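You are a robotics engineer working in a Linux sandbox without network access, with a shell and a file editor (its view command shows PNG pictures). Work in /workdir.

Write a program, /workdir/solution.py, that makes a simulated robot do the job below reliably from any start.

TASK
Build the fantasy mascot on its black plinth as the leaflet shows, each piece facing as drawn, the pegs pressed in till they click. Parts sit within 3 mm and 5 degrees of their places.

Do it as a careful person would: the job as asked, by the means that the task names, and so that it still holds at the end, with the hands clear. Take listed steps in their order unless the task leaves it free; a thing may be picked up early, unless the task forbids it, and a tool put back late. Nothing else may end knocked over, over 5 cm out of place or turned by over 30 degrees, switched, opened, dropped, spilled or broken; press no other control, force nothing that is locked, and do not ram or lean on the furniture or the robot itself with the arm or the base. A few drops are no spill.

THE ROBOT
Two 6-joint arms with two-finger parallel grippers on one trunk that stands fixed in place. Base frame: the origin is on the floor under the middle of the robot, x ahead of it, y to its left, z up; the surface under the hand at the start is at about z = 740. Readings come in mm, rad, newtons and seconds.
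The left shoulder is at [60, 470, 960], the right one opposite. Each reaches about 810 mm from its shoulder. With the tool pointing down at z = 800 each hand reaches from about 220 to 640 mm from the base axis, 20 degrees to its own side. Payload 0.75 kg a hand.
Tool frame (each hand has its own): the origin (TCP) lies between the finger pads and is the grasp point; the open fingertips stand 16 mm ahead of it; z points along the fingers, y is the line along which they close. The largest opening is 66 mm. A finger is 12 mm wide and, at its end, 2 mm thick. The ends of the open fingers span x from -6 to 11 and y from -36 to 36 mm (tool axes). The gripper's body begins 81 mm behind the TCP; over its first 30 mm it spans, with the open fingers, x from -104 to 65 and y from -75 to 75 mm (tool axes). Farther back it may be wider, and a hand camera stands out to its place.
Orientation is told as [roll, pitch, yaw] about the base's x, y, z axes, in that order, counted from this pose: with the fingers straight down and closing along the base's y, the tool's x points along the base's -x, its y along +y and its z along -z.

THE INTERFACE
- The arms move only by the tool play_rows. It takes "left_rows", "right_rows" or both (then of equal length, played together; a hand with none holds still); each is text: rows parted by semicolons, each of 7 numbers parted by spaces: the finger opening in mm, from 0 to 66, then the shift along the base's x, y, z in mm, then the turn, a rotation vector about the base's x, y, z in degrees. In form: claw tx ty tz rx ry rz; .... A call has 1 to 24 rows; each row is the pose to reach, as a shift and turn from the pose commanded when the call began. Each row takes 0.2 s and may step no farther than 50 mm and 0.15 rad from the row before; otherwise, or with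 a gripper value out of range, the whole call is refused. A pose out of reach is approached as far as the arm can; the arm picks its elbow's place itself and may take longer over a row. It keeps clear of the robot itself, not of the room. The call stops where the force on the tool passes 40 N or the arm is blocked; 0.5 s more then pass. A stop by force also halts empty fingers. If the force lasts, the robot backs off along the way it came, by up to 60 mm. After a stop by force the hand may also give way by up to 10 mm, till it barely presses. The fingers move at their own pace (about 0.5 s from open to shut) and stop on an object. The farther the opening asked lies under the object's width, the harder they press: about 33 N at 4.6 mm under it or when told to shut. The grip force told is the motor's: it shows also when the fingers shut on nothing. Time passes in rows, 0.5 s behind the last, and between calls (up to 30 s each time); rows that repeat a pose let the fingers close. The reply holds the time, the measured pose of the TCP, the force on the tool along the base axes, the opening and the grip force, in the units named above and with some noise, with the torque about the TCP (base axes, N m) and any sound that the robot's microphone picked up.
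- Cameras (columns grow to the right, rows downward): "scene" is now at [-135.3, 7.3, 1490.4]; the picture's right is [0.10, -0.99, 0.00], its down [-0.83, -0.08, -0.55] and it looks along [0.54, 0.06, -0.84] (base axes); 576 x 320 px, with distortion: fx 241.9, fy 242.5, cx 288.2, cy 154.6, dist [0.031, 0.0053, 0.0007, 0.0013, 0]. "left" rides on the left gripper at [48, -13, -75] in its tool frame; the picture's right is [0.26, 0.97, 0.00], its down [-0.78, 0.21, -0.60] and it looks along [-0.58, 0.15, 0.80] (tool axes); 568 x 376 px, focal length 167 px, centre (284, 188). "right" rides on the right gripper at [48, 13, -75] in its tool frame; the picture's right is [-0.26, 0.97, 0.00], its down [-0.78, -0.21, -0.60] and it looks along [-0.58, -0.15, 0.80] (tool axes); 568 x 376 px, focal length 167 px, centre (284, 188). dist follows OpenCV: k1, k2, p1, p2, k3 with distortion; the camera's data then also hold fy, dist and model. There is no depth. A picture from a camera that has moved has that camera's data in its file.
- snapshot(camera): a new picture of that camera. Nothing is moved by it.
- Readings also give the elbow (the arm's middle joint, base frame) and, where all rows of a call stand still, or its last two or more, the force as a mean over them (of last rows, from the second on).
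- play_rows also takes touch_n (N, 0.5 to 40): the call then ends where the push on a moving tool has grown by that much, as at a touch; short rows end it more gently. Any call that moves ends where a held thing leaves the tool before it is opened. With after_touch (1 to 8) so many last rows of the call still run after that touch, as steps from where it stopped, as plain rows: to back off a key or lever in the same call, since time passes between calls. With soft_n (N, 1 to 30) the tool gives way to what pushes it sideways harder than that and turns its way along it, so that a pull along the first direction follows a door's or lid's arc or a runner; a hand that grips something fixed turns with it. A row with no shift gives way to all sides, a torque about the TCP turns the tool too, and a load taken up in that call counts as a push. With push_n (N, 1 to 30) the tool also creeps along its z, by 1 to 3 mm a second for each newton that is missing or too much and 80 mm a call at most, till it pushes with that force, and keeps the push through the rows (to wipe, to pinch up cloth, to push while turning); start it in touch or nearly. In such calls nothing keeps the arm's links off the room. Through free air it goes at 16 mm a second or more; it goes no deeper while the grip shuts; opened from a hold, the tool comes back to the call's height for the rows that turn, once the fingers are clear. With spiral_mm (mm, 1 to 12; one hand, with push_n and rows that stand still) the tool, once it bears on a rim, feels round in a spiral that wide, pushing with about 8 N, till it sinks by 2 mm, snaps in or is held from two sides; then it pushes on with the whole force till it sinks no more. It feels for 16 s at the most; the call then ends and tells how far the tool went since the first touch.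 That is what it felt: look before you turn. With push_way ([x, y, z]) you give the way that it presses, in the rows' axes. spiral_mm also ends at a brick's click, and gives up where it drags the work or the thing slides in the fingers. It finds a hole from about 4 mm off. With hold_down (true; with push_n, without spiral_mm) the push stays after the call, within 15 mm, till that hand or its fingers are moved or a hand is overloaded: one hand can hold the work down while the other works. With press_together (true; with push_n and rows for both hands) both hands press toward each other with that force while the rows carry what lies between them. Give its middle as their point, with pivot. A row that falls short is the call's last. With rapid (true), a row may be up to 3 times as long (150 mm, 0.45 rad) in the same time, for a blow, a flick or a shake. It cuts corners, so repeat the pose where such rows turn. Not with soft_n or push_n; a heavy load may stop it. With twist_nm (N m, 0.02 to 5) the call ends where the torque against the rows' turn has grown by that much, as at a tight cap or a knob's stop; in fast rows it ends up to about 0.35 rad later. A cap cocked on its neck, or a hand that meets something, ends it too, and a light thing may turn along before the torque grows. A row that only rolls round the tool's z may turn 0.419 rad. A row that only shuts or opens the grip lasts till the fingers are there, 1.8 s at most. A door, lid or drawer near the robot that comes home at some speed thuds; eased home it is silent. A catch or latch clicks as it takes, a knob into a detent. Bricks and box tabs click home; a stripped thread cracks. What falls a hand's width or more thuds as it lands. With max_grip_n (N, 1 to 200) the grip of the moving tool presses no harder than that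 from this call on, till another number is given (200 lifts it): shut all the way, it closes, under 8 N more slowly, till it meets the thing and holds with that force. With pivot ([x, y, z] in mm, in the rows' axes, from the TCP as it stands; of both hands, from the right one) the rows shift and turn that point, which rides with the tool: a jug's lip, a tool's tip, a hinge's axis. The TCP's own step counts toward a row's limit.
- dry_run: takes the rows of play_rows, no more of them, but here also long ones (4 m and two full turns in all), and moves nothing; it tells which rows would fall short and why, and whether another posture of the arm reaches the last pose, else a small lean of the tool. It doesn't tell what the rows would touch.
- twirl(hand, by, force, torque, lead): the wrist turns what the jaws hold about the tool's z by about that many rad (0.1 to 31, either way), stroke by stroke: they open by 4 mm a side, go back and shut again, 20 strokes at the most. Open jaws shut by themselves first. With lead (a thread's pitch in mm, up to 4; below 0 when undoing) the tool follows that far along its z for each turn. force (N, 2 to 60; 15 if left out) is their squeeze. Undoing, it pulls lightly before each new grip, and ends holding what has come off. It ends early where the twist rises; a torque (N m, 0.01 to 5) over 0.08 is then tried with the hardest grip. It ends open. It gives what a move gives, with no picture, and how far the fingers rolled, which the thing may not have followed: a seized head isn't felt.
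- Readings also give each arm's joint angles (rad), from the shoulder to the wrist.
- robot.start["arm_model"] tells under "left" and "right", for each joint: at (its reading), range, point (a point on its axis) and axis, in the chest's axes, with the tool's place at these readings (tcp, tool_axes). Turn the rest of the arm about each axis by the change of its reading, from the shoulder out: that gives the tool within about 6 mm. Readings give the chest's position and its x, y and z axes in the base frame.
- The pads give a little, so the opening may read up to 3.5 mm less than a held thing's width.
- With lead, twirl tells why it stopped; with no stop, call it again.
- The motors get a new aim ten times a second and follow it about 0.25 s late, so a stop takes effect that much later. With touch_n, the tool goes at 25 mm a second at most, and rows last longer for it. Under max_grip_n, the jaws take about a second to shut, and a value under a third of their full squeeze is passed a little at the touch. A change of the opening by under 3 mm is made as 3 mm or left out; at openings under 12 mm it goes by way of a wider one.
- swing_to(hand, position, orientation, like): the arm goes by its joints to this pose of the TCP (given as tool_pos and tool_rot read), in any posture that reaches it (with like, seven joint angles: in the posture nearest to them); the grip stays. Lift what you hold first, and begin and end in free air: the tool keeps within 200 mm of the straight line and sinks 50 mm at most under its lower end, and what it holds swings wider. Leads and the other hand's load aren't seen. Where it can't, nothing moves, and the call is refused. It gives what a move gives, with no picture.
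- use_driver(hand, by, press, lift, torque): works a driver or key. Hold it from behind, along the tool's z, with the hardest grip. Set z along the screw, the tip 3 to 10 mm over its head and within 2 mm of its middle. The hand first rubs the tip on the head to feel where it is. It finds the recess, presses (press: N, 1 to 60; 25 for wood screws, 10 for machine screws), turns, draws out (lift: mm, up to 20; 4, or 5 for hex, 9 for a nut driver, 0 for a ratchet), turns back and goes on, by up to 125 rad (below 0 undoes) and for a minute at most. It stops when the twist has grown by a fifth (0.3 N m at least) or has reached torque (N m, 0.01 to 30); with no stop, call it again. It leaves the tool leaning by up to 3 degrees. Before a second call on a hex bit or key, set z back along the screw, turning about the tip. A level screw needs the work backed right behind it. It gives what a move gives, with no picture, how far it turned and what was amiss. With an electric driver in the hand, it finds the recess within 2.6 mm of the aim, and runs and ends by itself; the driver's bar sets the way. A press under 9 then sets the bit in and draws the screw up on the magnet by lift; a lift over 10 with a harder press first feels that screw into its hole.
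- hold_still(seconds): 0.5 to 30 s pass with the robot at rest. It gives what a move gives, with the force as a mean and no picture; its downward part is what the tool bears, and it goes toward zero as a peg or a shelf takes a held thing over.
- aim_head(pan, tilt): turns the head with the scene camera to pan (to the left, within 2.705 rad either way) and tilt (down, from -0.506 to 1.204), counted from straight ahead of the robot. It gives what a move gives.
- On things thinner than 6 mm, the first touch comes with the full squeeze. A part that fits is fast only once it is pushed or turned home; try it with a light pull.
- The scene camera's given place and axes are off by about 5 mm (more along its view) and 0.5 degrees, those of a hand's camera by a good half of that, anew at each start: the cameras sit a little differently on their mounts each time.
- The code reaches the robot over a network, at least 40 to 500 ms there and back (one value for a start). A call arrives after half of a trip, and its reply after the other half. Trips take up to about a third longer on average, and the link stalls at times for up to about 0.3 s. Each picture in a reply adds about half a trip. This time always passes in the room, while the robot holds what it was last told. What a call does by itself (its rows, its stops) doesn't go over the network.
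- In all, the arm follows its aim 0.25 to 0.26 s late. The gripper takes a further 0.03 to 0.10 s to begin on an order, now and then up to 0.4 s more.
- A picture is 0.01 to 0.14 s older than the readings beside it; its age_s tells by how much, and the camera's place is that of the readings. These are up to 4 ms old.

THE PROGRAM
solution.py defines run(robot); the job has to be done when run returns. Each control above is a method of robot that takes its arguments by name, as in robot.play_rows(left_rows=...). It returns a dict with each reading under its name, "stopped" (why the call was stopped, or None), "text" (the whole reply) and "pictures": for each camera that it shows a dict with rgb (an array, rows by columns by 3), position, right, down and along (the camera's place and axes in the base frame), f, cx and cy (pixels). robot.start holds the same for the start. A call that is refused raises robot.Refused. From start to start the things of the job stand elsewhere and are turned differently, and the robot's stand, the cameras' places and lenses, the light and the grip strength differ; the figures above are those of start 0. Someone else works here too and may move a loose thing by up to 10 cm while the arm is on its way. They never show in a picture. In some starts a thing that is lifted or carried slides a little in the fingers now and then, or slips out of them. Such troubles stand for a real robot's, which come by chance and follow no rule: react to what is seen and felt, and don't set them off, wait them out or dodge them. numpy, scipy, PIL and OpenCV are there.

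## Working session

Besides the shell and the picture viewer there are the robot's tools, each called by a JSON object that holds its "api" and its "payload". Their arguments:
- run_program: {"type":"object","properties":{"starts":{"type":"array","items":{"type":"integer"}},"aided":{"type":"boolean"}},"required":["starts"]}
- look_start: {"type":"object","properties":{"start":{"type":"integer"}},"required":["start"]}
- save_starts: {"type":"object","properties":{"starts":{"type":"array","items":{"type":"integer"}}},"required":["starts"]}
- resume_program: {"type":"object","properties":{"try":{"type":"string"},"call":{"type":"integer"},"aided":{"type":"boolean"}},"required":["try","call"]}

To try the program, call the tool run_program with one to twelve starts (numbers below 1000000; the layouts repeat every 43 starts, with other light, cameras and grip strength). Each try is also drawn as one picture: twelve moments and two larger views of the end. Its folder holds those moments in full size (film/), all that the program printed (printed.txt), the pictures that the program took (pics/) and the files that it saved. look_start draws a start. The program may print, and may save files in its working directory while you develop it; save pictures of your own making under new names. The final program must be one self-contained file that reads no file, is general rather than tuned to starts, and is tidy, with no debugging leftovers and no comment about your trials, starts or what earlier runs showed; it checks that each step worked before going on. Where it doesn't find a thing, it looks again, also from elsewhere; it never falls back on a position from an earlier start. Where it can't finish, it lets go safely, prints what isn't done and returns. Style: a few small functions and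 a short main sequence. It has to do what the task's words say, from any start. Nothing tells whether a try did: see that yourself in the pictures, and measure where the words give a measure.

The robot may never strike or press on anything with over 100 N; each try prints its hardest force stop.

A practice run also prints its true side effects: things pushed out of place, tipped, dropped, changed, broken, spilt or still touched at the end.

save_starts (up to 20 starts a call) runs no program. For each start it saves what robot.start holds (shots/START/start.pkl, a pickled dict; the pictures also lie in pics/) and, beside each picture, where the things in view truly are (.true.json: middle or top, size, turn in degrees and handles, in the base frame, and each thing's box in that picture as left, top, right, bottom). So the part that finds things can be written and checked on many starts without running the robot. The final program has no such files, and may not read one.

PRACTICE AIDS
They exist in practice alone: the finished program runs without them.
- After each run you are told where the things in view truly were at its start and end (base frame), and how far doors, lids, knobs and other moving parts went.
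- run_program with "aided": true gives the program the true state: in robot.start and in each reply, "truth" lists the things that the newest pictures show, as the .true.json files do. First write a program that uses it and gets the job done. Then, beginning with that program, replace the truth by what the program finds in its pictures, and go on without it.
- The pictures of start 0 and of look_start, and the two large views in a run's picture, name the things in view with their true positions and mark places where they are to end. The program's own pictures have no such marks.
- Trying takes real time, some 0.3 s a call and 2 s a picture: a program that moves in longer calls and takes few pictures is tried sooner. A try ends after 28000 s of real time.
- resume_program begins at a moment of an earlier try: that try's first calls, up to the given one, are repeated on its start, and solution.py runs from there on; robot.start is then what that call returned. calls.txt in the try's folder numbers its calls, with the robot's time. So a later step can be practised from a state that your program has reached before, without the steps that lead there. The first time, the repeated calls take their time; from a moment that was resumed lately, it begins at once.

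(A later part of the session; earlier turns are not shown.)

```bash
cd /workdir; cat src/k_move.py src/l_survey.py src/n_grasp.py
```

```text
# ---------------------------------------------------------------- keeping clear


class Trouble(Exception):
    """A step did not work out."""


class Stopped(Trouble):
    """A move was cut short."""


def placed(T, balls):
    """Balls (x, y, z, radius) carried by poses."""
    centres = apply(T, balls[..., :3])
    return np.concatenate([centres, np.broadcast_to(balls[..., 3:], centres.shape[:-1] + (1,))], -1)


def padded_hand(opening):
    """The hand's balls with a margin that grows away from the fingertips."""
    balls = hand_balls(opening)
    balls[..., 3] += .035 * np.clip(10 - balls[..., 2], 0, 130)
    return balls


def forearm_balls(side, q):
    points = chain(side, q)[1]
    share = np.linspace(.15, 1, 6)[:, None]
    centres = points[..., 3:4, :] * (1 - share) + points[..., 2:3, :] * share
    return np.concatenate([centres, np.full_like(centres[..., :1], 38)], -1)


def trunk_gap(arm, q):
    """How far a hand stays, by its readings, from the zone that the robot keeps free round its cart and its arms' feet."""
    rail = np.c_[box((-18, 18), (-75, 75), (-80, -110)), np.full(8, 6)]
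    x, y, z, radius = np.moveaxis(placed(chain(arm.side, q - arm.offset)[0], np.r_[PALM, rail, [[0, 0, 0, 20]]]), -1, 0)
    sides = np.array([[x - 175, z - 833], [np.hypot(x - 14, np.abs(y) - 470) - 147, z - 889]])
    return (np.hypot(*np.maximum(sides, 0).swapaxes(0, 1)).min(0) - radius).min(-1)


@lru_cache
def piece_balls(kind):
    points = cloud(kind, 3.)[0]
    points = points[np.unique(np.floor(points / (12 if kind == 'body' else 6)), axis=0, return_index=True)[1]]
    return np.c_[points, np.ones(len(points))]


def ball_skins(balls):
    skins = []
    for *centre, radius in balls:
        k = np.arange(int(min(8 + 4 * radius, 120))) + .5
        z = 1 - 2 * k / len(k)
        skins.append(centre + radius * np.c_[np.sqrt(1 - z * z) * np.cos(2.4 * k), np.sqrt(1 - z * z) * np.sin(2.4 * k), z])
    return np.vstack(skins)


class Obstacles:
    """The room as it is now, less some things, with some arms in it and with things that are yet to come."""

    def __init__(self, world, without=(), arms=(), coming=()):
        points = [thing.points() for thing in [*world.things[1:], *coming] if thing not in without]
        for arm in arms:
            points += [ball_skins(np.r_[placed(arm.tool, hand_balls(arm.claw if arm.load is None else arm.opening)),
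                                        forearm_balls(arm.side, arm.q)])]
        self.tree = cKDTree(np.vstack(points + [world.clutter, np.zeros(3)]), balanced_tree=False)
        self.solids = world.blocks() + [planes_of(leaflet_corners(world.leaflet))]
        self.walls = np.maximum(np.abs(world.extent[:, 1]) + 135, 605)

    def gaps(self, balls, limit, table=TABLE):
        """The least clearance of each set of balls, counted up to a limit."""
        centres, radii = balls[..., :3], balls[..., 3]
        gaps = np.min([centres[..., 2] - table, centres[..., 1] + self.walls[0], self.walls[1] - centres[..., 1]], 0)
        for planes in self.solids:
            gaps = np.minimum(gaps, (centres @ planes[:, :3].T + planes[:, 3]).max(-1))
        for chosen in (radii < 6, (radii >= 6) & (radii < 20), radii >= 20):
            if chosen.any():
                near = self.tree.query(centres[chosen], distance_upper_bound=radii[chosen].max() + limit)[0]
                gaps[chosen] = np.minimum(gaps[chosen], near)
        return np.minimum((gaps - radii).min(-1), limit)

    def room(self, arm, q, limit=25):
        """The clearance of an arm and its load at joint angles."""
        T = chain(arm.side, q)[0]
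        balls = padded_hand(arm.claw) if arm.load is None else np.r_[
            padded_hand(arm.opening), placed(arm.grip, piece_balls(arm.load.kind))]
        gaps = self.gaps(np.concatenate([placed(T, balls), forearm_balls(arm.side, q)], -2), limit)
        return np.minimum(gaps, 4 * trunk_gap(arm, q))


def effort(q, other):
    """About how many rows a move between joint angles takes."""
    return norm((q - other) * [11, 11, 9, 5, 5, 5])


def route(obstacles, arm, goal):
    """A free way in joint space: straight, over the top, or by a random detour. None if there is none."""
    start, rise = arm.q, np.array([0, -1., 0, 0, 0, 0])
    ends = obstacles.room(arm, np.array([start, goal]))
    ways = [[start, start + a * rise, goal + b * rise, goal] for a, b in product((0, .1, .22, .4, .7), repeat=2)]
    for _ in range(150):
        a, b = RANDOM.normal(size=(2, 6)) * [.2, .2, .2, .5, .4, .5] * RANDOM.uniform(.2, 1.3)
        ways.append([start, np.clip(start + a + .15 * rise, LOWEST, HIGHEST),
                     np.clip(goal + b + .15 * rise, LOWEST, HIGHEST), goal])
    for way in sorted(np.array(ways), key=lambda way: effort(way[1:], way[:-1]).sum()):
        for pace in (1.5, .25):
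            steps = row_steps(arm.side, way, pace)
            tips = chain(arm.side, np.r_[[start], steps])[0][:, :3, 3]
            gone = np.cumsum(norm(np.diff(tips, axis=0)))
            needed = np.minimum(20, np.minimum(ends[0] + .2 * gone, ends[1] + .2 * (gone[-1] - gone)) - 4)
            if (obstacles.room(arm, steps) < needed).any():
                break
        else:
            return way


# ---------------------------------------------------------------- steering the soft arms

STIFFNESS = np.array([85., 285, 255, 60, 90, 15])


def lead(side, q, motion):
    """By how much the aims must lead the joints to make up for sag and for friction against a motion."""
    T, points, axes = chain(side, q)
    elbow, wrist = points[..., 2, :], points[..., 3, :]
    masses = (1, 7.8, .8 * elbow + .2 * points[..., 0, :]), (2, 7.4, .4 * elbow + .6 * wrist), (
        5, 8.8, wrist + 110 * T[..., :3, 2] - 8 * T[..., :3, 0])
    load = sum(force / 1000 * (np.cross(middle[..., None, :] - points, -UP) * axes).sum(-1) * (np.arange(6) <= last)
               for last, force, middle in masses)
    band = np.array([2.7, 4, 7.7, 4.3, 3.5, 3.5]) + np.array([0, 1.25, 0, 0, 0, 0]) * np.abs(load)
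    return (band * np.tanh(motion / .002) - np.array([0, 2.35, 2.2, 9, 2, 0]) * load) / 1000


def resting_aim(arm, q):
    return q - arm.offset + lead(arm.side, q, 0)


def aims_along(arm, way, pace=1.):
    """The rows' aims that take an arm along a way of true joint angles."""
    dense = [np.linspace(a, b, 6)[1:] for a, b in zip(way, way[1:])]
    motion = np.repeat(np.diff(way, axis=0), 5, axis=0)
    dense = np.vstack(dense)
    aims = dense - arm.offset + lead(arm.side, dense, motion) + arm.trim
    return row_steps(arm.side, np.r_[[arm.aim], aims], pace)


def check_hold(arm, lost=False):
    if arm.load and (lost or arm.opening < 1.5):
        kind, arm.load = arm.load.kind, None
        raise Trouble('the %s slipped out of the fingers' % kind)


def follow(ways, pace=1., still=False, **options):
    """Moves arms along their ways. With still, the aims end where friction holds the joints best."""
    aims = {arm: aims_along(arm, way, pace) for arm, way in ways.items()}
    if still:
        for arm, way in ways.items():
            middle = resting_aim(arm, way[-1]) + arm.trim
            aims[arm] = np.r_[aims[arm], [aims[arm][-1]] * 2, [middle]]
    reply = play(aims, rest=0 if still else 1, **options)
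    for arm, way in ways.items(): note_move(arm, way, still)  # DEV
    if cut_short(reply):
        say('CUT', [line for line in reply['text'].split('\n') if 'row' in line])  # DEV
        for arm in ways:
            arm.resync()
    for arm in ways:
        check_hold(arm, '%s hand): the held thing left' % arm.name in reply['text'])
    if cut_short(reply):
        raise Stopped('the arm was stopped')


def straight(arm, *poses):
    """The way on which the tool goes from pose to pose in straight lines."""
    way, here = [arm.q], arm.tool
    for T in poses:
        count = int(norm(T[:3, 3] - here[:3, 3]) / 15) + 1
        step = step_of(inv(here) @ T)
        way += list(joints_for(arm.side, here @ step_pose(np.linspace(0, 1, count + 1)[1:, None] * step)))
        here = T
    if slack(np.array(way[1:])).min() < -.12 or np.abs(np.diff(way, axis=0)).max() > .6:
        raise Trouble('a pose is out of reach')
    return np.array(way)


def glide(arm, *poses, pace=.5, still=False, **options):
    follow({arm: straight(arm, *poses)}, pace, still, **options)


def home(arm):
    return joints_for(arm.side, pose(spin(1, -.5) @ DOWN, [330, 480 * arm.side, 1010]))


def arm_balls(arm, q):
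    return np.concatenate([placed(chain(arm.side, q)[0], hand_balls(66.)), forearm_balls(arm.side, q)], -2)


def between(balls, others):
    return (cdist(balls[:, :3], others[:, :3]) - balls[:, 3:] - others[:, 3]).min()


def make_room(world, arm, *postures):
    """Sends the other arm home if it is near where an arm has to go."""
    other = arm.other
    if min(between(arm_balls(arm, q), arm_balls(other, other.q)) for q in postures) < 70:
        travel(world, other, home(other))


def free_way(world, arm, goal):
    """A free way to joint angles; the other arm makes room if it has to."""
    way = route(Obstacles(world, [arm.load], [arm.other]), arm, goal)
    if way is None and effort(arm.other.q, home(arm.other)) > 1:
        aside = route(Obstacles(world, [arm.other.load], [arm]), arm.other, home(arm.other))
        if aside is not None:
            follow({arm.other: aside})
            way = route(Obstacles(world, [arm.load], [arm.other]), arm, goal)
    if way is None:
        raise Trouble('there is no free way')
    return way


def travel(world, arm, goal, still=False):
    """Takes an arm to joint angles. After a stop it backs off, and goes on more slowly."""
    arm.trim, way = np.zeros(6), free_way(world, arm, goal)
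    try:
        follow({arm: way}, still=still)
    except Stopped:
        steps = np.r_[way[:1], row_steps(arm.side, way)]
        follow({arm: np.array([arm.q, steps[max(effort(steps, arm.q).argmin() - 2, 0)]])}, .4)
        follow({arm: free_way(world, arm, goal)}, .4, still)
    if arm.astray:
        arm.resync()


def viewpoints(obstacles, arm, target, distances, lowest=.5, count=1500, room=18):
    """Free joint angles at which the camera has a point in the clear part of its picture, and the lines of sight."""
    bearing, height = RANDOM.uniform([-np.pi, np.sin(lowest)], [np.pi, 1], (count, 2)).T
    R = spin(2, bearing) @ spin(1, np.arccos(height)) @ DOWN @ spin(2, RANDOM.uniform(-np.pi, np.pi, count))
    sight = R @ unit(np.array([-.1, .05 * arm.side, 1]))
    eye = target - sight * RANDOM.uniform(*distances, (count, 1))
    q = joints_for(arm.side, pose(R, eye - R @ arm.lens[:3, 3]))
    keep = np.flatnonzero(slack(q) > .05)
    keep = keep[obstacles.room(arm, q[keep], room + 1) > room]
    return q[keep], sight[keep]


def look_at(world, arms, target, distances, sights=()):
    """A picture of a point by the arm that gets there most easily, from another side than the given lines of sight."""
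    options = []
    for arm in arms:
        q, sight = viewpoints(Obstacles(world, [arm.load]), arm, target, distances, .75)
        costs = effort(q, arm.q) + 4 * sight[:, 2] + sum(30 * np.maximum(.6 - norm(sight - old), 0) for old in sights)
        options += [(costs[i] + 3 * np.abs(q[i, 0]), arm, q[i]) for i in np.argsort(costs)[:3]]
    for _, arm, q in sorted(options, key=lambda option: option[0]):
        with suppress(Trouble):
            make_room(world, arm, q)
            travel(world, arm, q)
            return snapshot(world, arm.name)
# ---------------------------------------------------------------- getting to know the room


def overview(world):
    """Finds the plinth and the leaflet with the head's camera."""
    for arm in world.arms:
        arm.resync()
    follow({arm: np.array([arm.q, home(arm)]) for arm in world.arms})
    for pan, tilt in ((0, .75), (.15, .85), (-.15, .65)):
        world.call('aim_head', pan=pan, tilt=tilt)
        view = snapshot(world, 'scene')
        (plinth, plinth_score), (leaflet, leaflet_score) = find_plinth(view), find_leaflet(view)
        if min(plinth_score, leaflet_score) > .7:
            world.things, world.leaflet = [Thing('plinth', plinth)], leaflet
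            return
    raise Trouble('the plinth or the leaflet is not to be seen')


def calibrate_arms(world):
    """Each hand looks at the plinth from postures that differ as much as they can."""
    sightings = []
    for arm in world.arms:
        visited = [arm.q]
        for _ in range(12):
            count = sum(s.view.arm is arm for s in sightings)
            if count == 7:
                break
            q, _ = viewpoints(Obstacles(world), arm, world.plinth.T[:3, 3], (230, 330) if count < 2 else (200, 300), .8)
            T = chain(arm.side, q)[0]
            q = q[(placed(T, hand_balls(66.))[..., 2].min(1) > 885) & (np.abs(q[:, [3, 5]]).max(1) < 2.2)]
            news = np.min([norm((q - old) * [3, 3, 3, 1, 1.5, .6]) for old in visited], 0)
            visited.append(q[np.argmax(news - .08 * effort(q, arm.q))])
            travel(world, arm, visited[-1])
            view = snapshot(world, arm.name)
            known = world.plinth.T
            world.plinth.T = find_plinth(view, known)[0]
            found = sighting(view, world.plinth, (7, 7, 7, 7, 3.5, 3.5, 1, 1))
            world.plinth.T = known
            if found:
                sightings.append(found)
                errors = calibrate(world, sightings)
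        else:
            raise Trouble('the %s hand could not be calibrated' % arm.name)
        travel(world, arm, home(arm))
    say('calibration', errors.round(1), [(arm.offset, arm.mount) for arm in world.arms], world.plinth.T)  # DEV
    return sightings


def sweep(world):
    """Pictures of the whole table: each hand scans its half, first across and then outward."""
    stations = [(430, y, .25, -np.pi / 2) for y in (560, 465, 380, 300, 220, 130)]
    stations += [(x, y, (x - 220) / 520, 0) for x, y in ((500, 170), (430, 150), (360, 150), (290, 150),
                                                        (290, 420), (370, 420), (450, 420), (520, 420))]
    views = []
    for x, y, tilt, roll in stations:
        ways = {}
        for arm in world.arms:
            obstacles = Obstacles(world, [arm.load])
            R = spin(1, -tilt) @ DOWN @ spin(2, roll * arm.side)
            q = joints_for(arm.side, pose(R, [[x - .3 * up, y * arm.side, 910 + up] for up in (0, 40, 80, 130)]))
            q = q[slack(q) > 0]
            q = q[obstacles.room(arm, q) > 20]
            way = route(obstacles, arm, q[0]) if len(q) else None
            if way is not None:
                ways[arm] = way
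        if ways:
            with suppress(Stopped):
                follow(ways)
            views += [snapshot(world, arm.name) for arm in ways]
    return views
# ---------------------------------------------------------------- ways to hold a piece

PAD_MIDDLE = 4.


class Grasps(namedtuple('Grasps', 'G width passage wedge cost')):
    """Poses of the tool in a piece's frame, the widths held, the widths that the fingers pass,
    how much the width grows if the fingers slide down, and their drawbacks."""

    def take(self, chosen):
        return Grasps(*(field[chosen] for field in self))

    def plus(self, cost):
        return self._replace(cost=self.cost + cost).take(np.isfinite(cost))

    def varied(self, count):
        """The best grasps, no two of them alike."""
        marks = np.c_[self.G[:, :3, 3] / 7, self.G[:, :3, :3].reshape(-1, 9) / .45]
        order, chosen = np.argsort(self.cost), []
        while len(order) and len(chosen) < count:
            chosen.append(order[0])
            order = order[norm(marks[order] - marks[order[0]]) > 1]
        return self.take(np.array(chosen, int))


def stations(kind):
    """Frames along a piece and its pegs: z runs along it, y is a line for the fingers to close on."""
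    part = part_of(kind)
    rings = skin(part, np.linspace(0, 1, 200)[:, None], np.arange(4) * part['repeats'] / 4)
    line, wide = rings[:, ::2].mean(1), max(rings[100, :2] - rings[100, 2:], key=norm)
    length = np.r_[0, np.cumsum(norm(np.diff(line, axis=0)))]
    frames = []
    for i in np.searchsorted(length, np.arange(4, length[-1] - 4, 3 + length[-1] / 25)):
        along = unit(line[i + 1] - line[i - 1])
        for z in [along] + [UP] * int(.5 < along[2] < .97):
            y = unit(np.cross(z, wide))
            frames += list(pose(np.c_[np.cross(y, z), y, z] @ spin(2, np.arange(12) * np.pi / 12), line[i]))
    for x, y, root, tip, _ in part.get('pegs', ()):
        frames += [pose(spin(2, k * np.pi / 2), [x, y, z]) for k in range(2) for z in np.linspace(root, tip, 9)[4:7]]
    return frames


def pad_spots(margin):
    """Points (x, how far it lies back, z) of a finger's inner face, with a margin round it."""
    z = np.minimum(np.r_[20, 14, 12, 10, 8, 6, 4, 1, -2, -6:-60:-5], 16 + margin)
    x0, x1, back, _ = finger_section(z)
    return np.vstack([np.c_[x0 - margin + (x1 - x0 + 2 * margin) * k, back, z] for k in np.linspace(0, 1, 7)])


def relief(points, cell, places):
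    """How far points stand out along +y and along -y at places (x, z)."""
    size = int(240 / cell)
    u, v = np.clip(points[:, ::2] / cell + size / 2 + .5, 0, size - 1).astype(int).T
    maps = np.full((2, size * size), -9, np.float32)
    for side, image in zip((1, -1), maps):
        np.maximum.at(image, v * size + u, side * points[:, 1].astype(np.float32))
    places = (places / cell + size / 2).astype(np.float32)
    return np.array([cv2.remap(image.reshape(size, size), places, None, cv2.INTER_LINEAR) for image in maps])


@lru_cache
def grasps_of(kind):
    """All grasps in which the pads meet a piece squarely."""
    step = 2. if length_of(kind) > 150 else 1.
    angles, depths = np.array(list(product(np.arange(24) * np.pi / 12, (13, 10.5, 7, 2)))).T
    tools = pose(spin(1, angles)) @ pose(p=np.c_[-PAD_MIDDLE + 0 * depths, 0 * depths, -depths])
    spots = np.array([pad_spots(margin) for margin in (0, 2.5, -2.5, 0)])
    places, found = apply(tools, spots.reshape(-1, 3))[..., ::2], []
    for frame in stations(kind):
        slid = places - np.outer(np.repeat([0, 0, 0, 5], spots.shape[1]), frame[2, :3:2])
        heights = relief(apply(inv(frame), cloud(kind, step)[0]), 1.3 * step, slid).reshape(2, len(tools), 4, -1)
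        pad = heights[:, :, 0] - spots[0, :, 1]
        reach, outer, inner, below = np.moveaxis((heights - spots[..., 1]).max(3), 2, 0)
        shares = np.maximum(pad - reach[..., None] + .4, 0)
        touch = shares @ spots[0] / shares.sum(2, keepdims=True)
        width, middle = reach.sum(0), (reach[0] - reach[1]) / 2
        passage = 2 * np.maximum(heights[0, :, :2].max((1, 2)) - middle, heights[1, :, :2].max((1, 2)) + middle)
        cost = (np.maximum(outer - reach, 0) ** 2).sum(0) + (np.maximum(width - inner.sum(0), 0) / .7) ** 2
        cost += (norm(touch[0] - touch[1]) / (2 + width / 8)) ** 2 + (np.maximum(8 - width, 0) / 3) ** 2
        cost += (np.maximum(np.abs(touch[..., 2].mean(0) - 3) - 4, 0) / 7) ** 2
        wedge = (below.sum(0) - width) / 5
        G = frame @ tools @ pose(p=np.outer(middle, [0, 1, 0]))
        found.append([a[(cost < 3) & (passage < 62)] for a in (G, width, passage, wedge, cost)])
    grasps = join(*found)
    tips = apply(inv(grasps.G), hull_of(kind)[::3] + middle_of(kind))
    grasps = grasps.take(~((tips[..., 2] < -60) & (np.abs(tips[..., 0]) < 70)).any(1))
    flipped = grasps._replace(G=grasps.G @ pose(spin(2, np.pi), [2 * PAD_MIDDLE, 0, 0]))
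    return join(grasps, flipped)
```

```bash
cd /workdir; cat src/o_plan.py src/p_hands.py
```

```text
# ---------------------------------------------------------------- planning the way of a piece

BACK, RISE, HAND_OVER = 42., 30., 2.5
PLAYS = np.array([8., 5.5, 3.])
Seat = namedtuple('Seat', 'kind host place')
# The leaflet's steps: each piece with the one that it sits on, and its place on that.
SEATS = [Seat(*row) for row in (
    *[(kind, 'plinth', (x, y, 0)) for kind, x in (('front leg', -44), ('hind leg', 42)) for y in (-17, 17)],
    ('body', 'plinth', (.5, 0, 87.1)),
    *[('spine', 'body', (-29.5 + 19 * k, 0, z)) for k, z in enumerate((34.6, 37.4, 39, 39.6, 36.3))],
    ('tail', 'body', (66.5, 0, 29.7)), ('flame', 'tail', (23.9, 0, 64.7)),
    ('neck', 'body', (-57.5, 0, 30.7)), ('head', 'neck', (-28.1, 0, 58.6)),
    ('left horn', 'head', (5.5, -10, 23)), ('right horn', 'head', (5.5, 10, 23)),
    ('left ear', 'head', (29.3, -12, 23.7)), ('right ear', 'head', (29.3, 12, 23.7)),
    ('left wing', 'body', (-20, -17, 32.4)), ('right wing', 'body', (-20, 17, 32.4)))]
# Where a piece's joint lies in its own frame, if not at the origin.
JOINTS = {'body': (0, 0, -28.6), 'head': (16.4, 0, -18.8)}
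# Where the fingertips may press on top of a piece.
SPOTS = {'body': [(-44, 0), (42, 0), (0, 0)], 'head': [(16.4, 0)]}


def host_of(world, seat):
    return next(thing for thing in world.things if thing.kind == seat.host)


def goal_of(world, seat):
    return host_of(world, seat).T @ shift(*seat.place)


def short_of(value, plenty, least, scale):
    """The drawback of a value that is less than plenty; infinite under the least."""
    return np.where(value >= least, (np.maximum(plenty - value, 0) / scale) ** 2, np.inf)


def strain(arm, grasps, T, floor=TABLE):
    """The drawback of the postures in which an arm comes to a piece at T, holds it and raises it."""
    tools = T @ grasps.G
    q = joints_for(arm.side, np.array([tools, tools @ shift(z=-BACK), shift(z=RISE) @ tools]))
    tips = tools[:, 2] @ [PAD_MIDDLE, 0, 16, 1] - np.abs(tools[:, 2, :2] * np.c_[6 + 0 * grasps.width, grasps.passage / 2 + 6]).sum(1)
    return short_of(slack(q).min(0), .25, 0, .15) + short_of(tips - floor, 1.5, -3, 1.5)


def crowding(obstacles, arm, grasps, T, floor=None):
    """The drawback of the lack of room round a hand at a piece, and the best opening to come or go with.

    At a piece that lies on a floor, the fingers want more play and may brush the neighbours.
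    """
    care, least, floor = (1, -3.5, floor) if floor else (.3, 0, TABLE)
    tools = T @ grasps.G
    lane = tools @ pose(p=np.outer([0, -12, -BACK], UP))[:, None]
    openings = np.clip(grasps.passage + 2 * PLAYS[:, None], 12, 66)
    shut = obstacles.gaps(placed(pose(p=np.outer([0, RISE / 2], UP))[:, None] @ tools, padded_hand(grasps.width)), 5, floor - 7)
    gaps = np.array([obstacles.gaps(placed(lane, padded_hand(opening)), 5, floor - 7).min(0) for opening in openings])
    costs = short_of(np.minimum(gaps, shut.min(0)), 5, least, 2.8) + care * short_of(openings - grasps.passage, 16, 0, 9)
    q = joints_for(arm.side, lane[::2])
    rest = np.minimum(obstacles.gaps(forearm_balls(arm.side, q), 25), 4 * trunk_gap(arm, q)).min(0)
    return costs.min(0) + short_of(rest, 25, 5, 20), openings[costs.argmin(0), np.arange(len(tools))]


def leverage(kind, grasps):
    """The drawback of pressing a piece in from beside its joint, from far above it, or where the fingers slide."""
    lever = apply(grasps.G, np.array([PAD_MIDDLE, 0, 8])) - JOINTS.get(kind, 0)
    return (norm(lever[:, :2]) / (35 if kind == 'body' else 12)) ** 2 + (lever[:, 2] / 70) ** 2 + (
        np.clip(.15 - grasps.wedge, 0, .4) / .2) ** 2


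def seatable(obstacles, arm, kind, grasps, goal, count):
    """Those grasps in which an arm can seat a piece, with the drawbacks of that added."""
    grasps = grasps.plus(strain(arm, grasps, goal) + leverage(kind, grasps)).varied(count)
    return grasps.plus(crowding(obstacles, arm, grasps, goal)[0]) if len(grasps.cost) else grasps


def clash(givers, takers):
    """For each pair of grasps, the drawback of both hands holding the piece at once."""
    def fingers(grasps):
        spans = [placed(grasps.G, hand_balls(opening)) for opening in (grasps.width, grasps.passage + 10)]
        return np.concatenate([spans[0], spans[1][:, :-len(PALM)]], 1).astype(np.float32)
    facing = givers.G[:, :3, 2] @ takers.G[:, :3, 2].T
    gaps, others = np.full(facing.shape, -1.), fingers(takers)
    for i, balls in enumerate(fingers(givers)):
        chosen = others[facing[i] < .5]
        between = cdist(chosen.reshape(-1, 4)[:, :3], balls[:, :3]) - balls[:, 3]
        gaps[i, facing[i] < .5] = (between.min(1).reshape(chosen.shape[:2]) - chosen[..., 3]).min(1)
    return short_of(gaps, 6, 1, 3.5) + short_of(-facing, 0, -.5, .5)


def takers(obstacles, arm, kind, goal, hand_overs):
    """The grasps with which an arm may take over a piece, with the drawbacks of all that follows."""
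    grasps = grasps_of(kind)
    found = seatable(obstacles, arm, kind, grasps, goal, 250).varied(40)
    if hand_overs > 1:
        found = join(found, passed_on(grasps.varied(150), takers(obstacles, arm.other, kind, goal, 1)).varied(40))
    return found.plus(np.full(len(found.cost), HAND_OVER))


def passed_on(grasps, following):
    return grasps.plus((clash(grasps, following) + following.cost).min(1, initial=np.inf))


def join(*lists):
    return Grasps(*(np.concatenate(fields) for fields in zip(*lists)))


def floor_of(thing):
    """The table's height at a piece."""
    low = thing.points()[:, 2].min()
    return low if low < TABLE + 3 else TABLE


def unlike(grasps, tried):
    """The grasps with a drawback for being like ones that were tried."""
    return grasps.plus(sum(np.exp(-norm(grasps.G[:, :3, 3] - G[:3, 3]) ** 2 / 200 - norm(grasps.G[:, :3, 2] - G[:3, 2]) ** 2)
                           * 3 * (grasps.G[:, :3, 1] @ G[:3, 1]) ** 2 for G in tried) + 0 * grasps.cost)


def plan_picks(world, thing, goal, tried=()):
    """Ways to pick a piece up, each as its drawback, the arm and the grasp."""
    obstacles, floor, plans = Obstacles(world, [thing]), floor_of(thing), []
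    for hand_overs, arm in product((0, 1, 2), world.arms):
        if min([plan[0] for plan in plans], default=np.inf) < hand_overs * HAND_OVER + 1.5:
            break
        grasps = unlike(grasps_of(thing.kind), tried)
        grasps = grasps.plus(strain(arm, grasps, thing.T, floor))
        if hand_overs == 0:
            grasps = seatable(obstacles, arm, thing.kind, grasps, goal, 200)
        grasps = grasps.varied(200)
        if len(grasps.cost):
            grasps = grasps.plus(crowding(obstacles, arm, grasps, thing.T, floor)[0]).varied(30)
        if hand_overs and len(grasps.cost):
            grasps = passed_on(grasps, takers(obstacles, arm.other, thing.kind, goal, hand_overs))
        plans += [(grasps.cost[i], arm, grasps.take([i]), hand_overs) for i in np.argsort(grasps.cost)[:4]]
    return sorted(plans, key=lambda plan: plan[0])
# ---------------------------------------------------------------- picking up and handing over


def set_claw(arm, opening):
    arm.claw = float(opening)
    play({arm: [arm.aim]})


def steer(arm, T, pace=.3):
    """Moves the tool to a pose, and learns from what is left of the error."""
    glide(arm, T, pace=pace, still=True)
    arm.trim = arm.trim + .3 * np.clip(joints_for(arm.side, T) - arm.q, -.01, .01)


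def take_hold(arm, thing, grasp):
    """Goes in from the pose behind a grasp and shuts the fingers on the piece."""
    T = thing.T @ grasp.G[0]
    for _ in range(4):
        steer(arm, T @ shift(z=-10), .4)
        if norm(apply(inv(T), arm.tool[:3, 3]) + 10 * UP) < 1.2:
            break
    for _ in range(2):
        glide(arm, T, pace=.2, still=True)
        say('  at grasp', change(T, arm.tool), arm.force)  # DEV
        if norm(arm.tool[:3, 3] - T[:3, 3]) < 1.3:
            break
    else:
        play({arm: [resting_aim(arm, arm.q)]})
    opening, grip = arm.claw, inv(arm.tool) @ T @ inv(grasp.G[0])
    set_claw(arm, 0)
    say('  shut', thing.kind, arm.opening, grasp.width)  # DEV
    if not max(grasp.width[0] - 7, 2) < arm.opening < grasp.width[0] + 4:
        set_claw(arm, opening)
        glide(arm, arm.tool @ shift(z=-BACK), pace=.3)
        raise Trouble('the fingers missed the %s' % thing.kind)
    grip[1, 3] += grasp.G[0, :3, 1] @ (inv(grip)[:3, 3] - grasp.G[0, :3, 3])
    arm.load, arm.grip, arm.grasp = thing, grip, grasp


def let_go(arm, opening):
    arm.load = None
    set_claw(arm, opening)
    glide(arm, arm.tool @ shift(z=-12), arm.tool @ shift(z=-BACK), pace=.3)


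def held(arm):
    """The grasp that a hand has now."""
    return arm.grasp._replace(G=inv(arm.grip)[None], cost=np.zeros(1))


def both_views(world):
    return [snapshot(world, name) for name in SIDES]


def match(things, views, sway, spread, pivot, scatter):
    """Fits things, as one, to views. If that fails, poses scattered about a pivot are tried. Tells whether they match."""
    starts, fronts = [thing.T for thing in things], [view.front(things) for view in views]
    result = fit([things], views, [spread], (3, 2, 1.4, 1.4, 1, 1, .7), sway, fronts)
    say('  match', things[0].kind, result.misfit, result.pixels, change(inv(pivot) @ starts[0], inv(pivot) @ things[0].T))  # DEV
    if result.misfit[0] < .4:
        return True
    moves = pivot @ step_pose(RANDOM.uniform(-1, 1, (40, 6)) * scatter) @ inv(pivot)
    groups = [things] + [[Thing(thing.kind, move @ T) for thing, T in zip(things, starts)] for move in moves]
    for grains, kept in (((3, 3, 2), 8), ((2, 1.4, 1.4), 2), ((1, 1, 1, .7, .7), 1)):
        results = [fit([group], views, [(6, .2)], grains, sway, fronts) for group in groups]
        seen = np.array([result.pixels[0] for result in results])
        misfits = np.array([result.misfit[0] for result in results]) + (seen < .4 * np.median(seen))
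        groups = [groups[i] for i in np.argsort(misfits)[:kept]]
    say('  wide match', misfits, seen, change(inv(pivot) @ starts[0], inv(pivot) @ groups[0][0].T))  # DEV
    for thing, best, start in zip(things, groups[0], starts):
        thing.T = best.T if misfits.min() < .45 else start
    return misfits.min() < .45


def leeway(arm, thing):
    """About what, and how far, a piece may have shifted and turned in a hand or on its own."""
    if arm:
        return arm.tool @ shift(PAD_MIDDLE, 0, 8), [10, 1, 10, .05, .6, .05]
    return shift(*thing.middle), [8, 8, 1, .03, .03, .3]


def fit_load(arm, views):
    """Measures how a piece sits in a hand, where it may have slid or swung."""
    check_hold(arm)
    sway = [(.3, .001) if view.arm is arm else (1.5, .005) for view in views]
    found = match([arm.load], views, sway, (2.5, .1), *leeway(arm, arm.load))
    arm.grip = inv(arm.tool) @ arm.load.T
    return found


def come_to(world, arm, thing, grasp, floor=None):
    """Takes an open hand to the pose behind a grasp, and looks at the piece from there."""
    arm.claw = crowding(Obstacles(world, [thing]), arm, grasp, thing.T, floor)[1][0]
    q = joints_for(arm.side, thing.T @ grasp.G[0] @ pose(p=np.outer([-BACK, 0], UP)))
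    make_room(world, arm, *q)
    travel(world, arm, q[0])
    if not match([thing], [snapshot(world, arm.name)], (.3, .001), (2, .04), *leeway(None, thing)):
        raise Trouble('the %s is not where it was' % thing.kind)


def lowest_of(thing):
    points = thing.points()
    return points[points[:, 2].argmin()]


def in_rack(world, points):
    """Which points lie within a rack."""
    return np.any([(points @ planes[:, :3].T + planes[:, 3]).max(-1) < -3
                   for planes in world.blocks()[:len(world.racks)]], 0)


def grain(view, grid):
    """The fine pattern that a picture shows on a grid of points in the racks' tops."""
    free = view.sample(shrink(view.front(), 7), grid) > view.project(grid)[1] - 8
    free = (free & in_rack(view.world, grid - 5 * UP)).astype(np.float32)
    seen = np.log(view.sample(view.level(1).mean(2), grid) + 10) * free
    return (blur(seen, 1) / (blur(free, 1) + 1e-3) - blur(seen, 4) / (blur(free, 4) + 1e-3)) * free


def draw_out(world, arm):
    """Draws the held piece out of a rack. If the rack comes along, it is set back."""
    T, thing, before = arm.tool, arm.load, snapshot(world, arm.name)
    grid = np.dstack([*np.mgrid[-50.:51, -50:51] + lowest_of(thing)[:2, None, None], np.full((101, 101), DECK)])
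    pattern = grain(before, grid)[4:-4, 4:-4]
    play({arm: [resting_aim(arm, arm.q)]})
    glide(arm, shift(z=DECK + 8 - lowest_of(thing)[2]) @ T, pace=.06)
    after = snapshot(world, arm.name)
    likeness = cv2.matchTemplate(grain(after, grid), pattern, cv2.TM_CCORR_NORMED).max()
    say('  DRAW', likeness, CLOCK[1], change(T, arm.tool), arm.force); dump((world, before, after, grid), 'draw_%d.pkl' % CLOCK[1])  # DEV
    if likeness < .4:
        glide(arm, T, pace=.1)
        let_go(arm, arm.grasp.passage[0] + 12)
        raise Trouble('the %s sticks in the rack' % thing.kind)


def pick(world, thing, arm, grasp):
    racked = in_rack(world, lowest_of(thing))
    come_to(world, arm, thing, grasp, floor_of(thing))
    take_hold(arm, thing, grasp)
    if racked:
        draw_out(world, arm)
    glide(arm, shift(z=RISE - 20 * racked) @ arm.tool, pace=.25)
    fit_load(arm, [snapshot(world, arm.name)])


def meeting(world, giver, grasp):
    """Joint angles of both arms for a hand-over, the taker's still behind its grasp; None if there are none."""
    taker, count = giver.other, 6000
    tools = pose(Rotation.random(count, RANDOM).as_matrix(), RANDOM.uniform([250, -170, 830], [520, 170, 1050], (count, 3)))
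    back = pose(p=np.outer([0, -BACK], UP))[:, None]
    a, b = joints_for(giver.side, tools @ back), joints_for(taker.side, tools @ giver.grip @ grasp.G[0] @ back)
    costs = short_of(np.minimum(slack(a), slack(b)).min(0), .35, .08, .1) + tools[:, 2, 3] / 60 + (
        effort(a[0], giver.q) + effort(b[1], taker.q)) / 12
    obstacles = Obstacles(world, [giver.load])
    for i in np.argsort(costs)[:min(np.isfinite(costs).sum(), 80)]:
        ours, theirs = arm_balls(giver, a[0, i]), arm_balls(taker, b[0, i])
        if (min(obstacles.room(giver, a[:, i]).min(), obstacles.room(taker, b[:, i]).min()) > 24
                and min(between(ours[-6:], theirs), between(ours, theirs[-6:])) > 30):
            return a[0, i], b[1, i]


def hand_over(world, giver, grasp, postures):
    taker, thing = giver.other, giver.load
    make_room(world, giver, postures[0])
    travel(world, giver, postures[0], still=True)
    taker.claw = min(grasp.passage[0] + 12, 66)
    travel(world, taker, postures[1], still=True)
    views = both_views(world)
    fit_load(giver, views)
    fit([[thing]], views, [(2, .02)], (1, .7, .7), [(.2, .001) if view.arm is taker else (1.5, .005) for view in views])
    take_hold(taker, thing, grasp)
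    let_go(giver, np.clip(giver.grasp.passage[0] + 10, 12, 66))
    taker.note_pose(chain(taker.side, taker.reading)[0])
    fit_load(taker, both_views(world))


def bring(world, arm, goal):
    """Hands the held piece over till it is in a grasp that can seat it. Returns the arm that has it then."""
    for hand_overs in (2, 1, 1, 0):
        obstacles, kind = Obstacles(world, [arm.load]), arm.load.kind
        stay = seatable(obstacles, arm, kind, held(arm), goal, 1).cost.min(initial=np.inf)
        say('  stay', stay)  # DEV
        if stay < HAND_OVER + 1.5 or stay < np.inf and not hand_overs:
            return arm
        options = takers(obstacles, arm.other, kind, goal, hand_overs)
        costs = clash(held(arm), options)[0] + options.cost
        say('  options', np.sort(costs)[:4])  # DEV
        for i in np.argsort(costs)[:min((costs < stay - 1).sum(), 8)]:
            postures = meeting(world, arm, options.take([i]))
            if postures:
                hand_over(world, arm, options.take([i]), postures)
                arm = arm.other
                break
        else:
            if stay < np.inf:
                return arm
    raise Trouble('no grasp can seat the %s' % kind)


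def lay_down(world, arm):
    """Puts the held piece down on a free part of the table."""
    thing, count = arm.load, 4000
    R = spin(2, RANDOM.uniform(-np.pi, np.pi, count)) @ RANDOM.choice(rest_attitudes(thing.kind), count)
    heights = -(R[:, 2] @ hull_of(thing.kind).T).min(1)
    places = np.c_[RANDOM.uniform(*world.extent, (count, 2)), TABLE + heights]
    poses, obstacles = pose(R, places - R @ middle_of(thing.kind)), Obstacles(world, [thing])
    free = obstacles.gaps(placed(poses, piece_balls(thing.kind)[::4]), 45, 0)
    ways = held(arm).take(np.zeros(count, int))._replace(G=poses @ inv(arm.grip))
    reach = norm(places[:, :2] - [60, 470 * arm.side])
    ways = ways.plus(strain(arm, ways, pose()) + short_of(free, 45, 8, 15) + heights / 4 + ((reach - 400) / 150) ** 2).varied(60)
    way = best_of({arm: ways.plus(crowding(obstacles, arm, ways, pose())[0])})[1]
    q = joints_for(arm.side, shift(z=RISE) @ way.G[0])
    make_room(world, arm, q)
    travel(world, arm, q)
    glide(arm, way.G[0], pace=.15)
    let_go(arm, crowding(obstacles, arm, way, pose())[1][0])
```

```bash
cd /workdir; cat src/q_seat.py src/r_main.py
```

```text
# ---------------------------------------------------------------- seating a piece


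def depth_of(kind):
    """How deep a piece's joint goes."""
    pegs = part_of(kind).get('pegs')
    return -pegs[0][3] if pegs else 12


def joint_of(kind):
    return np.array(JOINTS.get(kind, (0, 0, 0)), float)


def assembly(world):
    return [world.plinth] + [thing for thing in world.things if thing.seated]


def hosts_of(world, seat):
    """The things to go by in seating a piece."""
    host = host_of(world, seat)
    return [host] + [thing for thing in assembly(world) if seat.kind == 'body' and thing is not host]


def showing(obstacles, cameras, things, joint, reach):
    """How large the things' surfaces within about a reach of a joint show in cameras."""
    points = np.vstack([thing.points(2.) for thing in things])
    normals = np.vstack([cloud(thing.kind, 2.)[1] @ thing.T[:3, :3].T for thing in things])
    worth = norm(normals) / (reach ** 2 + norm(points - joint) ** 2) ** 2
    chosen = RANDOM.choice(len(points), 24, p=worth / worth.sum())
    points, normals = points[chosen], unit(normals[chosen])
    x, y, z = np.moveaxis(apply(inv(cameras), points), -1, 0)
    rays, steps = unit(cameras[:, None, :3, 3] - points), np.cumsum(np.linspace(4, 9, 16))
    sizes = np.maximum((rays * normals).sum(-1), 0) * (np.abs(y + .58 * z) < .5 * z) * (np.abs(x) < 1.6 * z) * (130 / z) ** 2
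    i, j = np.nonzero(sizes)
    lines = (points + 3 * normals)[j, None] + rays[i, j, None] * steps[:, None]
    sizes[i, j] *= obstacles.gaps(np.dstack([lines, np.tile(1.5 + steps / 25, (len(i), 1))]), 1) > 0
    return sizes.mean(1)


def watch(world, arm, groups, joint, views):
    """A picture that shows groups of things round a joint well, from another side than the given views; None if there is no way."""
    obstacles = Obstacles(world, [], [arm.other])
    q, sight = viewpoints(obstacles, arm, joint + 5 * UP, (115, 190), .1, 4000)
    q, sight = q[:250], sight[:250]
    cameras = chain(arm.side, q)[0] @ arm.lens
    costs = .02 * effort(q, arm.q) + sum(1.5 * (sight @ unit(joint - view.C[:3, 3])) ** 2 for view in views)
    for things, reach in product(groups, (15, 70)):
        costs -= .5 * np.log(showing(obstacles, cameras, things, joint, reach) + .01)
    for i in np.argsort(costs)[:6]:
        way = route(obstacles, arm, q[i])
        if way is not None:
            say('  watch', len(q), costs[i].round(1), sight[i].round(2))  # DEV
            arm.trim = np.zeros(6)
            with suppress(Stopped):
                follow({arm: way}, still=True)
            return snapshot(world, arm.name)


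def move_mascot(world, thing, before, moved):
    """Moves the rest of the mascot as one of its parts has moved."""
    for other in assembly(world):
        if other not in moved:
            other.T = thing.T @ inv(before) @ other.T


def measure(world, thing, hosts, views):
    """Fits a piece and what it goes on to views. Tells whether both match."""
    before, start, holder = hosts[0].T, thing.T, next((arm for arm in world.arms if arm.load is thing), None)
    for again in (False, True):
        result = fit([[thing], hosts], views, [(2, .04), (2, .01)], (2, 1.4, 1, 1, .7, .7, .7), (1.2, .004))
        say('  measure', result.misfit, result.pixels, 'piece', change(start, thing.T), 'host', change(before, hosts[0].T))  # DEV
        if result.misfit.max() < .38 or again:
            break
        if result.misfit[1] > .38:
            match(hosts, views, (1.2, .004), (4, .03), shift(*hosts[0].middle), [12, 12, 2, .01, .01, .1])
        if result.misfit[0] > .38:
            match([thing], views, (1.2, .004), (2.5, .1), *leeway(holder, thing))
    move_mascot(world, hosts[0], before, hosts + [thing])
    if holder:
        holder.grip = inv(holder.tool) @ thing.T
    return result.misfit.max() < .48


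def sight_joint(world, arm, seat):
    """Measures the held piece against its seat in the hand's own picture and in two of the other hand."""
    hosts, views = hosts_of(world, seat), [snapshot(world, arm.name)]
    check_hold(arm)
    joint = apply(goal_of(world, seat), joint_of(seat.kind)) + 4 * UP
    for count in range(4):
        view = watch(world, arm.other, [[arm.load], hosts], joint, views[1:])
        views += [view] if view else []
        if count and measure(world, arm.load, hosts, views):
            return goal_of(world, seat)
    raise Trouble('the %s or its seat is not to be seen' % seat.kind)


def pushing(arm, point, force):
    """By how much the aims must lead the joints for the hand to push at a point with a force."""
    return jacobian(arm.side, arm.q, point)[:3].T @ force / 1000 / STIFFNESS


def offset_of(thing, goal):
    """Where the end of a piece's joint is, from where it belongs, and how the piece is turned."""
    T, tip = inv(goal) @ thing.T, joint_of(thing.kind) - depth_of(thing.kind) * UP
    return apply(T, tip) - tip, turn_of(T[:3, :3])


def line_up(arm, goal, height):
    """Steers the held piece to a height over a pose."""
    for count in range(7):
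        off, turned = offset_of(arm.load, goal)
        say('    off', off.round(2), np.degrees(turned).round(1))  # DEV
        if norm(off[:2]) < .5 + .1 * count and abs(off[2] - height) < 2.2 and norm(turned) < .02:
            break
        steer(arm, goal @ shift(z=height) @ inv(arm.grip))


def entered(thing, goal):
    off = offset_of(thing, goal)[0]
    return off[2] < depth_of(thing.kind) - 3 and norm(off[:2]) < 2.5


def lower_in(arm, goal):
    """Lowers the held piece toward a pose, and again if the arm strayed. Tells whether it went in."""
    depth = depth_of(arm.load.kind)
    for _ in range(2):
        line_up(arm, goal, depth + 4)
        glide(arm, goal @ shift(z=.45 * depth) @ inv(arm.grip), pace=.12)
        off = offset_of(arm.load, goal)[0]
        say('  in?', entered(arm.load, goal), off.round(1), arm.force)  # DEV
        if entered(arm.load, goal):
            return True
        glide(arm, shift(z=depth + 6 - off[2]) @ arm.tool, pace=.2, still=True)
        if norm(off[:2]) < .8:
            break
    return False


def insert(world, arm, seat):
    """Puts the held piece's joint into its seat."""
    thing, depth, goal, clicks = arm.load, depth_of(seat.kind), goal_of(world, seat), world.clicks
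    q = joints_for(arm.side, goal @ pose(p=np.outer([depth + 12, 0], UP)) @ inv(arm.grip))
    make_room(world, arm, *q)
    travel(world, arm, q[0], still=True)
    for attempt in range(7):
        goal = sight_joint(world, arm, seat)
        if lower_in(arm, goal @ pose(p=spin(2, 2.4 * attempt)[0] * .3 * attempt)):
            glide(arm, goal @ shift(z=1) @ inv(arm.grip), pace=.15, still=True)
            say('  down', *offset_of(thing, goal))  # DEV
            measure(world, thing, hosts_of(world, seat), both_views(world))
            say('  seen', *offset_of(thing, goal_of(world, seat)))  # DEV
            if world.clicks > clicks or entered(thing, goal_of(world, seat)):
                thing.seated = True
                return
            glide(arm, shift(z=depth + 8) @ arm.tool, pace=.2, still=True)
    raise Trouble('the %s did not find its hole' % seat.kind)


def press(arm, T, point, most):
    """Pushes down from the tool's pose T, harder and harder, till it clicks or the fingers begin to slide."""
    rest, clicks, opening = resting_aim(arm, joints_for(arm.side, T)), arm.world.clicks, arm.opening
    for force in np.r_[5, 9, 12:most + 1:2]:
        reply = play({arm: np.linspace(arm.aim, rest + pushing(arm, point, -force * UP), 3)[1:]}, rest=0)
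        if force < 10:
            start = arm.tool
        moved = apply(arm.tool @ inv(start), point) - point
        say('    press', force, moved.round(1), np.degrees(turn_of(arm.tool[:3, :3] @ T[:3, :3].T)).round(1), arm.force, arm.opening)  # DEV
        if cut_short(reply):
            arm.resync()
        if cut_short(reply) or arm.world.clicks > clicks or norm(moved * [1, 1, 1.7]) > 4.5 or arm.opening < opening - .6:
            break
    say('  PRESSED', force, 'of', round(most), moved.round(1), arm.force, arm.opening - opening, arm.world.clicks - clicks)  # DEV
    play({arm: np.linspace(arm.aim, resting_aim(arm, arm.q), 4)[1:]})


def release(world, arm):
    let_go(arm, crowding(Obstacles(world, [arm.load]), arm, held(arm), arm.load.T)[1][0])


def press_held(world, arm, seat):
    """Presses the held piece in, as hard as its grasp will bear."""
    goal = goal_of(world, seat)
    T = goal @ shift(z=offset_of(arm.load, goal)[0][2]) @ inv(arm.grip)
    press(arm, T, apply(arm.tool, np.array([PAD_MIDDLE, 0, 8])), np.clip(20 + 45 * arm.grasp.wedge[0], 12, 34))


def best_of(options):
    """The arm with the best of its grasps, and that grasp."""
    arm = min(options, key=lambda arm: options[arm].cost.min(initial=np.inf))
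    if not len(options[arm].cost):
        raise Trouble('no hand can get at the piece')
    return arm, options[arm].take([options[arm].cost.argmin()])


def press_anew(world, thing, seat, tried):
    """Takes a piece that stands loose in its seat where it widens under the fingers, and presses again."""
    grasps, obstacles = unlike(grasps_of(thing.kind), tried), Obstacles(world, [thing])
    grasps = grasps.plus((np.clip(.3 - grasps.wedge, 0, .6) / .15) ** 2)
    arm, grasp = best_of({arm: seatable(obstacles, arm, thing.kind, grasps, thing.T, 200) for arm in world.arms})
    say('  ANEW', arm.name, tell(grasp))  # DEV
    tried.append(grasp.G[0])
    come_to(world, arm, thing, grasp)
    take_hold(arm, thing, grasp)
    fit_load(arm, [snapshot(world, arm.name)])
    press_held(world, arm, seat)
    release(world, arm)


def poke(world, thing, spot):
    """Presses on top of a piece with the shut fingertips."""
    points = cloud(thing.kind, 1.)[0]
    top = points[norm(points[:, :2] - spot) < 6, 2].max()
    R = Rotation.random(3000, RANDOM).as_matrix()
    R = R[R[:, 2, 2] < -.5]
    G = pose(R, np.c_[np.tile(spot, (len(R), 1)), top + np.abs(R[:, 2, :2]) @ [6, 2]]) @ shift(-PAD_MIDDLE, 0, -16)
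    pokes, obstacles = Grasps(G, *np.zeros((3, len(G))), 3 + 3 * R[:, 2, 2]), Obstacles(world, [thing])
    options = {arm: pokes.plus(strain(arm, pokes, thing.T)).varied(60) for arm in world.arms}
    arm, way = best_of({arm: found.plus(crowding(obstacles, arm, found, thing.T)[0]) for arm, found in options.items()})
    say('  POKE', arm.name, spot, tell(way))  # DEV
    T, arm.claw = thing.T @ way.G[0], 0.
    q = joints_for(arm.side, shift(z=RISE) @ T)
    make_room(world, arm, q)
    travel(world, arm, q)
    for height in (8, 6):
        steer(arm, shift(z=height) @ T)
    glide(arm, T, pace=.1)
    press(arm, T, apply(T, np.array([PAD_MIDDLE, 0, 16])), 42)
    glide(arm, shift(z=RISE) @ T)
# ---------------------------------------------------------------- the job


class Job:
    """A seat that is being filled: the piece for it, the grasps tried so far and the clicks heard before."""

    def __init__(self, world, seat):
        self.seat, self.thing, self.tried, self.clicks, self.presses = seat, None, [], world.clicks, 0


def survey(world):
    overview(world)
    sightings = calibrate_arms(world)
    views = sweep(world)
    world.racks = find_racks(views)
    world.widen(np.vstack(world.decks()))
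    take_stock(world, views + [sighting.view for sighting in sightings])


def hardest(world, seats):
    """The seat that suffers most if the others are filled before it."""
    def drawback(seat, others):
        obstacles = Obstacles(world, coming=[Thing(other.kind, goal_of(world, other)) for other in others if other is not seat])
        return min(seatable(obstacles, arm, seat.kind, grasps_of(seat.kind), goal_of(world, seat), 100).cost.min(initial=50)
                   for arm in world.arms)
    return seats[0] if len(seats) == 1 else max(seats, key=lambda seat: drawback(seat, seats) - drawback(seat, []))


def fetch(world, job):
    """Picks up a piece for a seat, and returns the arm that holds it."""
    seat, job.thing = job.seat, None
    plans = [(*plan, thing) for thing in world.things if thing.kind == seat.kind and not thing.seated
             for plan in plan_picks(world, thing, goal_of(world, seat), job.tried)]
    if not plans:
        raise Trouble('no %s can be picked up' % seat.kind)
    _, arm, grasp, hand_overs, job.thing = min(plans, key=lambda plan: plan[0])
    say('PLAN', seat.kind, seat.place, arm.name, hand_overs, tell(grasp), describe(job.thing))  # DEV
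    job.tried.append(grasp.G[0])
    pick(world, job.thing, arm, grasp)
    return arm


def place(world, job):
    """Brings a piece to its seat, puts it in and presses."""
    arm = bring(world, fetch(world, job), goal_of(world, job.seat))
    insert(world, arm, job.seat)
    if world.clicks == job.clicks:
        job.tried.append(inv(arm.grip))
        press_held(world, arm, job.seat)
    release(world, arm)


def press_again(world, job):
    spots, job.presses = SPOTS.get(job.seat.kind), job.presses + 1
    if spots:
        poke(world, job.thing, spots[(job.presses - 1) % len(spots)])
    else:
        press_anew(world, job.thing, job.seat, job.tried)


def stands_in_seat(world, job, views):
    """Whether pictures show the piece in its seat."""
    job.thing.T = goal_of(world, job.seat)
    seen = measure(world, job.thing, hosts_of(world, job.seat), views)
    say('SEAT', job.seat.kind, 'clicks', world.clicks - job.clicks, seen, change(goal_of(world, job.seat), job.thing.T), (inv(host_of(world, job.seat).T) @ job.thing.T)[:3, 3].round(1), 'to plinth', change(world.plinth.T, job.thing.T))  # DEV
    return seen and entered(job.thing, goal_of(world, job.seat))


def clear_hands(world):
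    """Lets go of what stands in the mascot, lays down what is carried, and takes the hands out of the way."""
    for arm in sorted(world.arms, key=lambda arm: arm.load is not None):
        with suppress(Trouble):
            if arm.load and (arm.load.seated or arm.load is arm.other.load):
                release(world, arm)
            elif arm.load:
                glide(arm, shift(z=RISE) @ arm.tool, pace=.3)
                lay_down(world, arm)
        with suppress(Trouble):
            travel(world, arm, home(arm))


def views_of(world, place, distances, count):
    views = []
    for _ in range(count):
        view = look_at(world, world.arms, place, distances, [unit(place - view.C[:3, 3]) for view in views])
        views += [view] if view else []
    return views


def find_mascot(world):
    """Measures anew where the mascot stands, and returns the pictures taken of it."""
    things = assembly(world)
    middle = np.mean([thing.middle for thing in things], 0)
    views = views_of(world, middle, (190, 260), 3)
    for view in [None] + views:
        if view:
            before, world.plinth.T = world.plinth.T, find_plinth(view, world.plinth.T)[0]
            move_mascot(world, world.plinth, before, [world.plinth])
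        if match(things, views, (1.2, .004), (4, .03), shift(*middle), [12, 12, 1, .005, .005, .1]):
            return views
    raise Trouble('the mascot is not to be seen')


def find_again(world, thing):
    """Looks for a loose piece where it was last, round that place, and then all over the table."""
    place = np.r_[thing.middle[:2], min(thing.middle[2], DECK)]
    views = views_of(world, place, (170, 230), 3)
    if not match([thing], views, (1.2, .004), (4, .1), *leeway(None, thing)) or lowest_of(thing)[2] > DECK + 5:
        world.things.remove(thing)
        take_stock(world, views)


def recover(world, job):
    """Frees the hands and finds out how things stand."""
    clear_hands(world)
    thing = job.thing
    if thing and not any(arm.load for arm in world.arms):
        last, near = thing.T, norm(thing.middle - world.plinth.T[:3, 3]) < 300
        thing.seated = False
        if near:
            thing.seated = stands_in_seat(world, job, find_mascot(world))
        if not thing.seated:
            thing.T, job.thing = last, None
            find_again(world, thing)
    if lacking(world, job.seat.kind):
        take_stock(world, sweep(world))


def fill(world, seat):
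    """Fills a seat; after a mishap it goes on from how things stand. Tells whether the piece clicked."""
    job = Job(world, seat)
    for _ in range(9):
        try:
            if not (job.thing and job.thing.seated):
                place(world, job)
            elif world.clicks == job.clicks:
                press_again(world, job)
            if not stands_in_seat(world, job, both_views(world)):
                raise Trouble('the %s is not in its seat' % seat.kind)
            if world.clicks > job.clicks or job.presses > 3:
                return world.clicks > job.clicks
        except Trouble as trouble:
            trouble_dump(world, trouble)  # DEV
            with suppress(Trouble):
                recover(world, job)
            if 'picked up' in str(trouble) and _ > 0: break  # DEV
    raise Trouble('the %s could not be fitted' % seat.kind)


def run(robot):
    robot = Spy(robot)  # DEV
    world = World(robot)
    survey(world)
    dump((world,), 'ck_survey_%d.pkl' % CLOCK[1])  # DEV
    say('FOUND', len(world.things) - 1, world.extent)  # DEV
    for _, step in groupby(SEATS, lambda seat: seat.kind.split()[-1]):
        seats = list(step)
        while seats:
            seat = hardest(world, seats)
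            seats.remove(seat)
            if seat.host == 'plinth' or host_of(world, seat).seated:  # DEV
                with suppress(Trouble): fill(world, seat)  # DEV
            dump((world,), 'ck%d_%d.pkl' % (len(assembly(world)) - 1, CLOCK[1]))  # DEV
    clear_hands(world)
```

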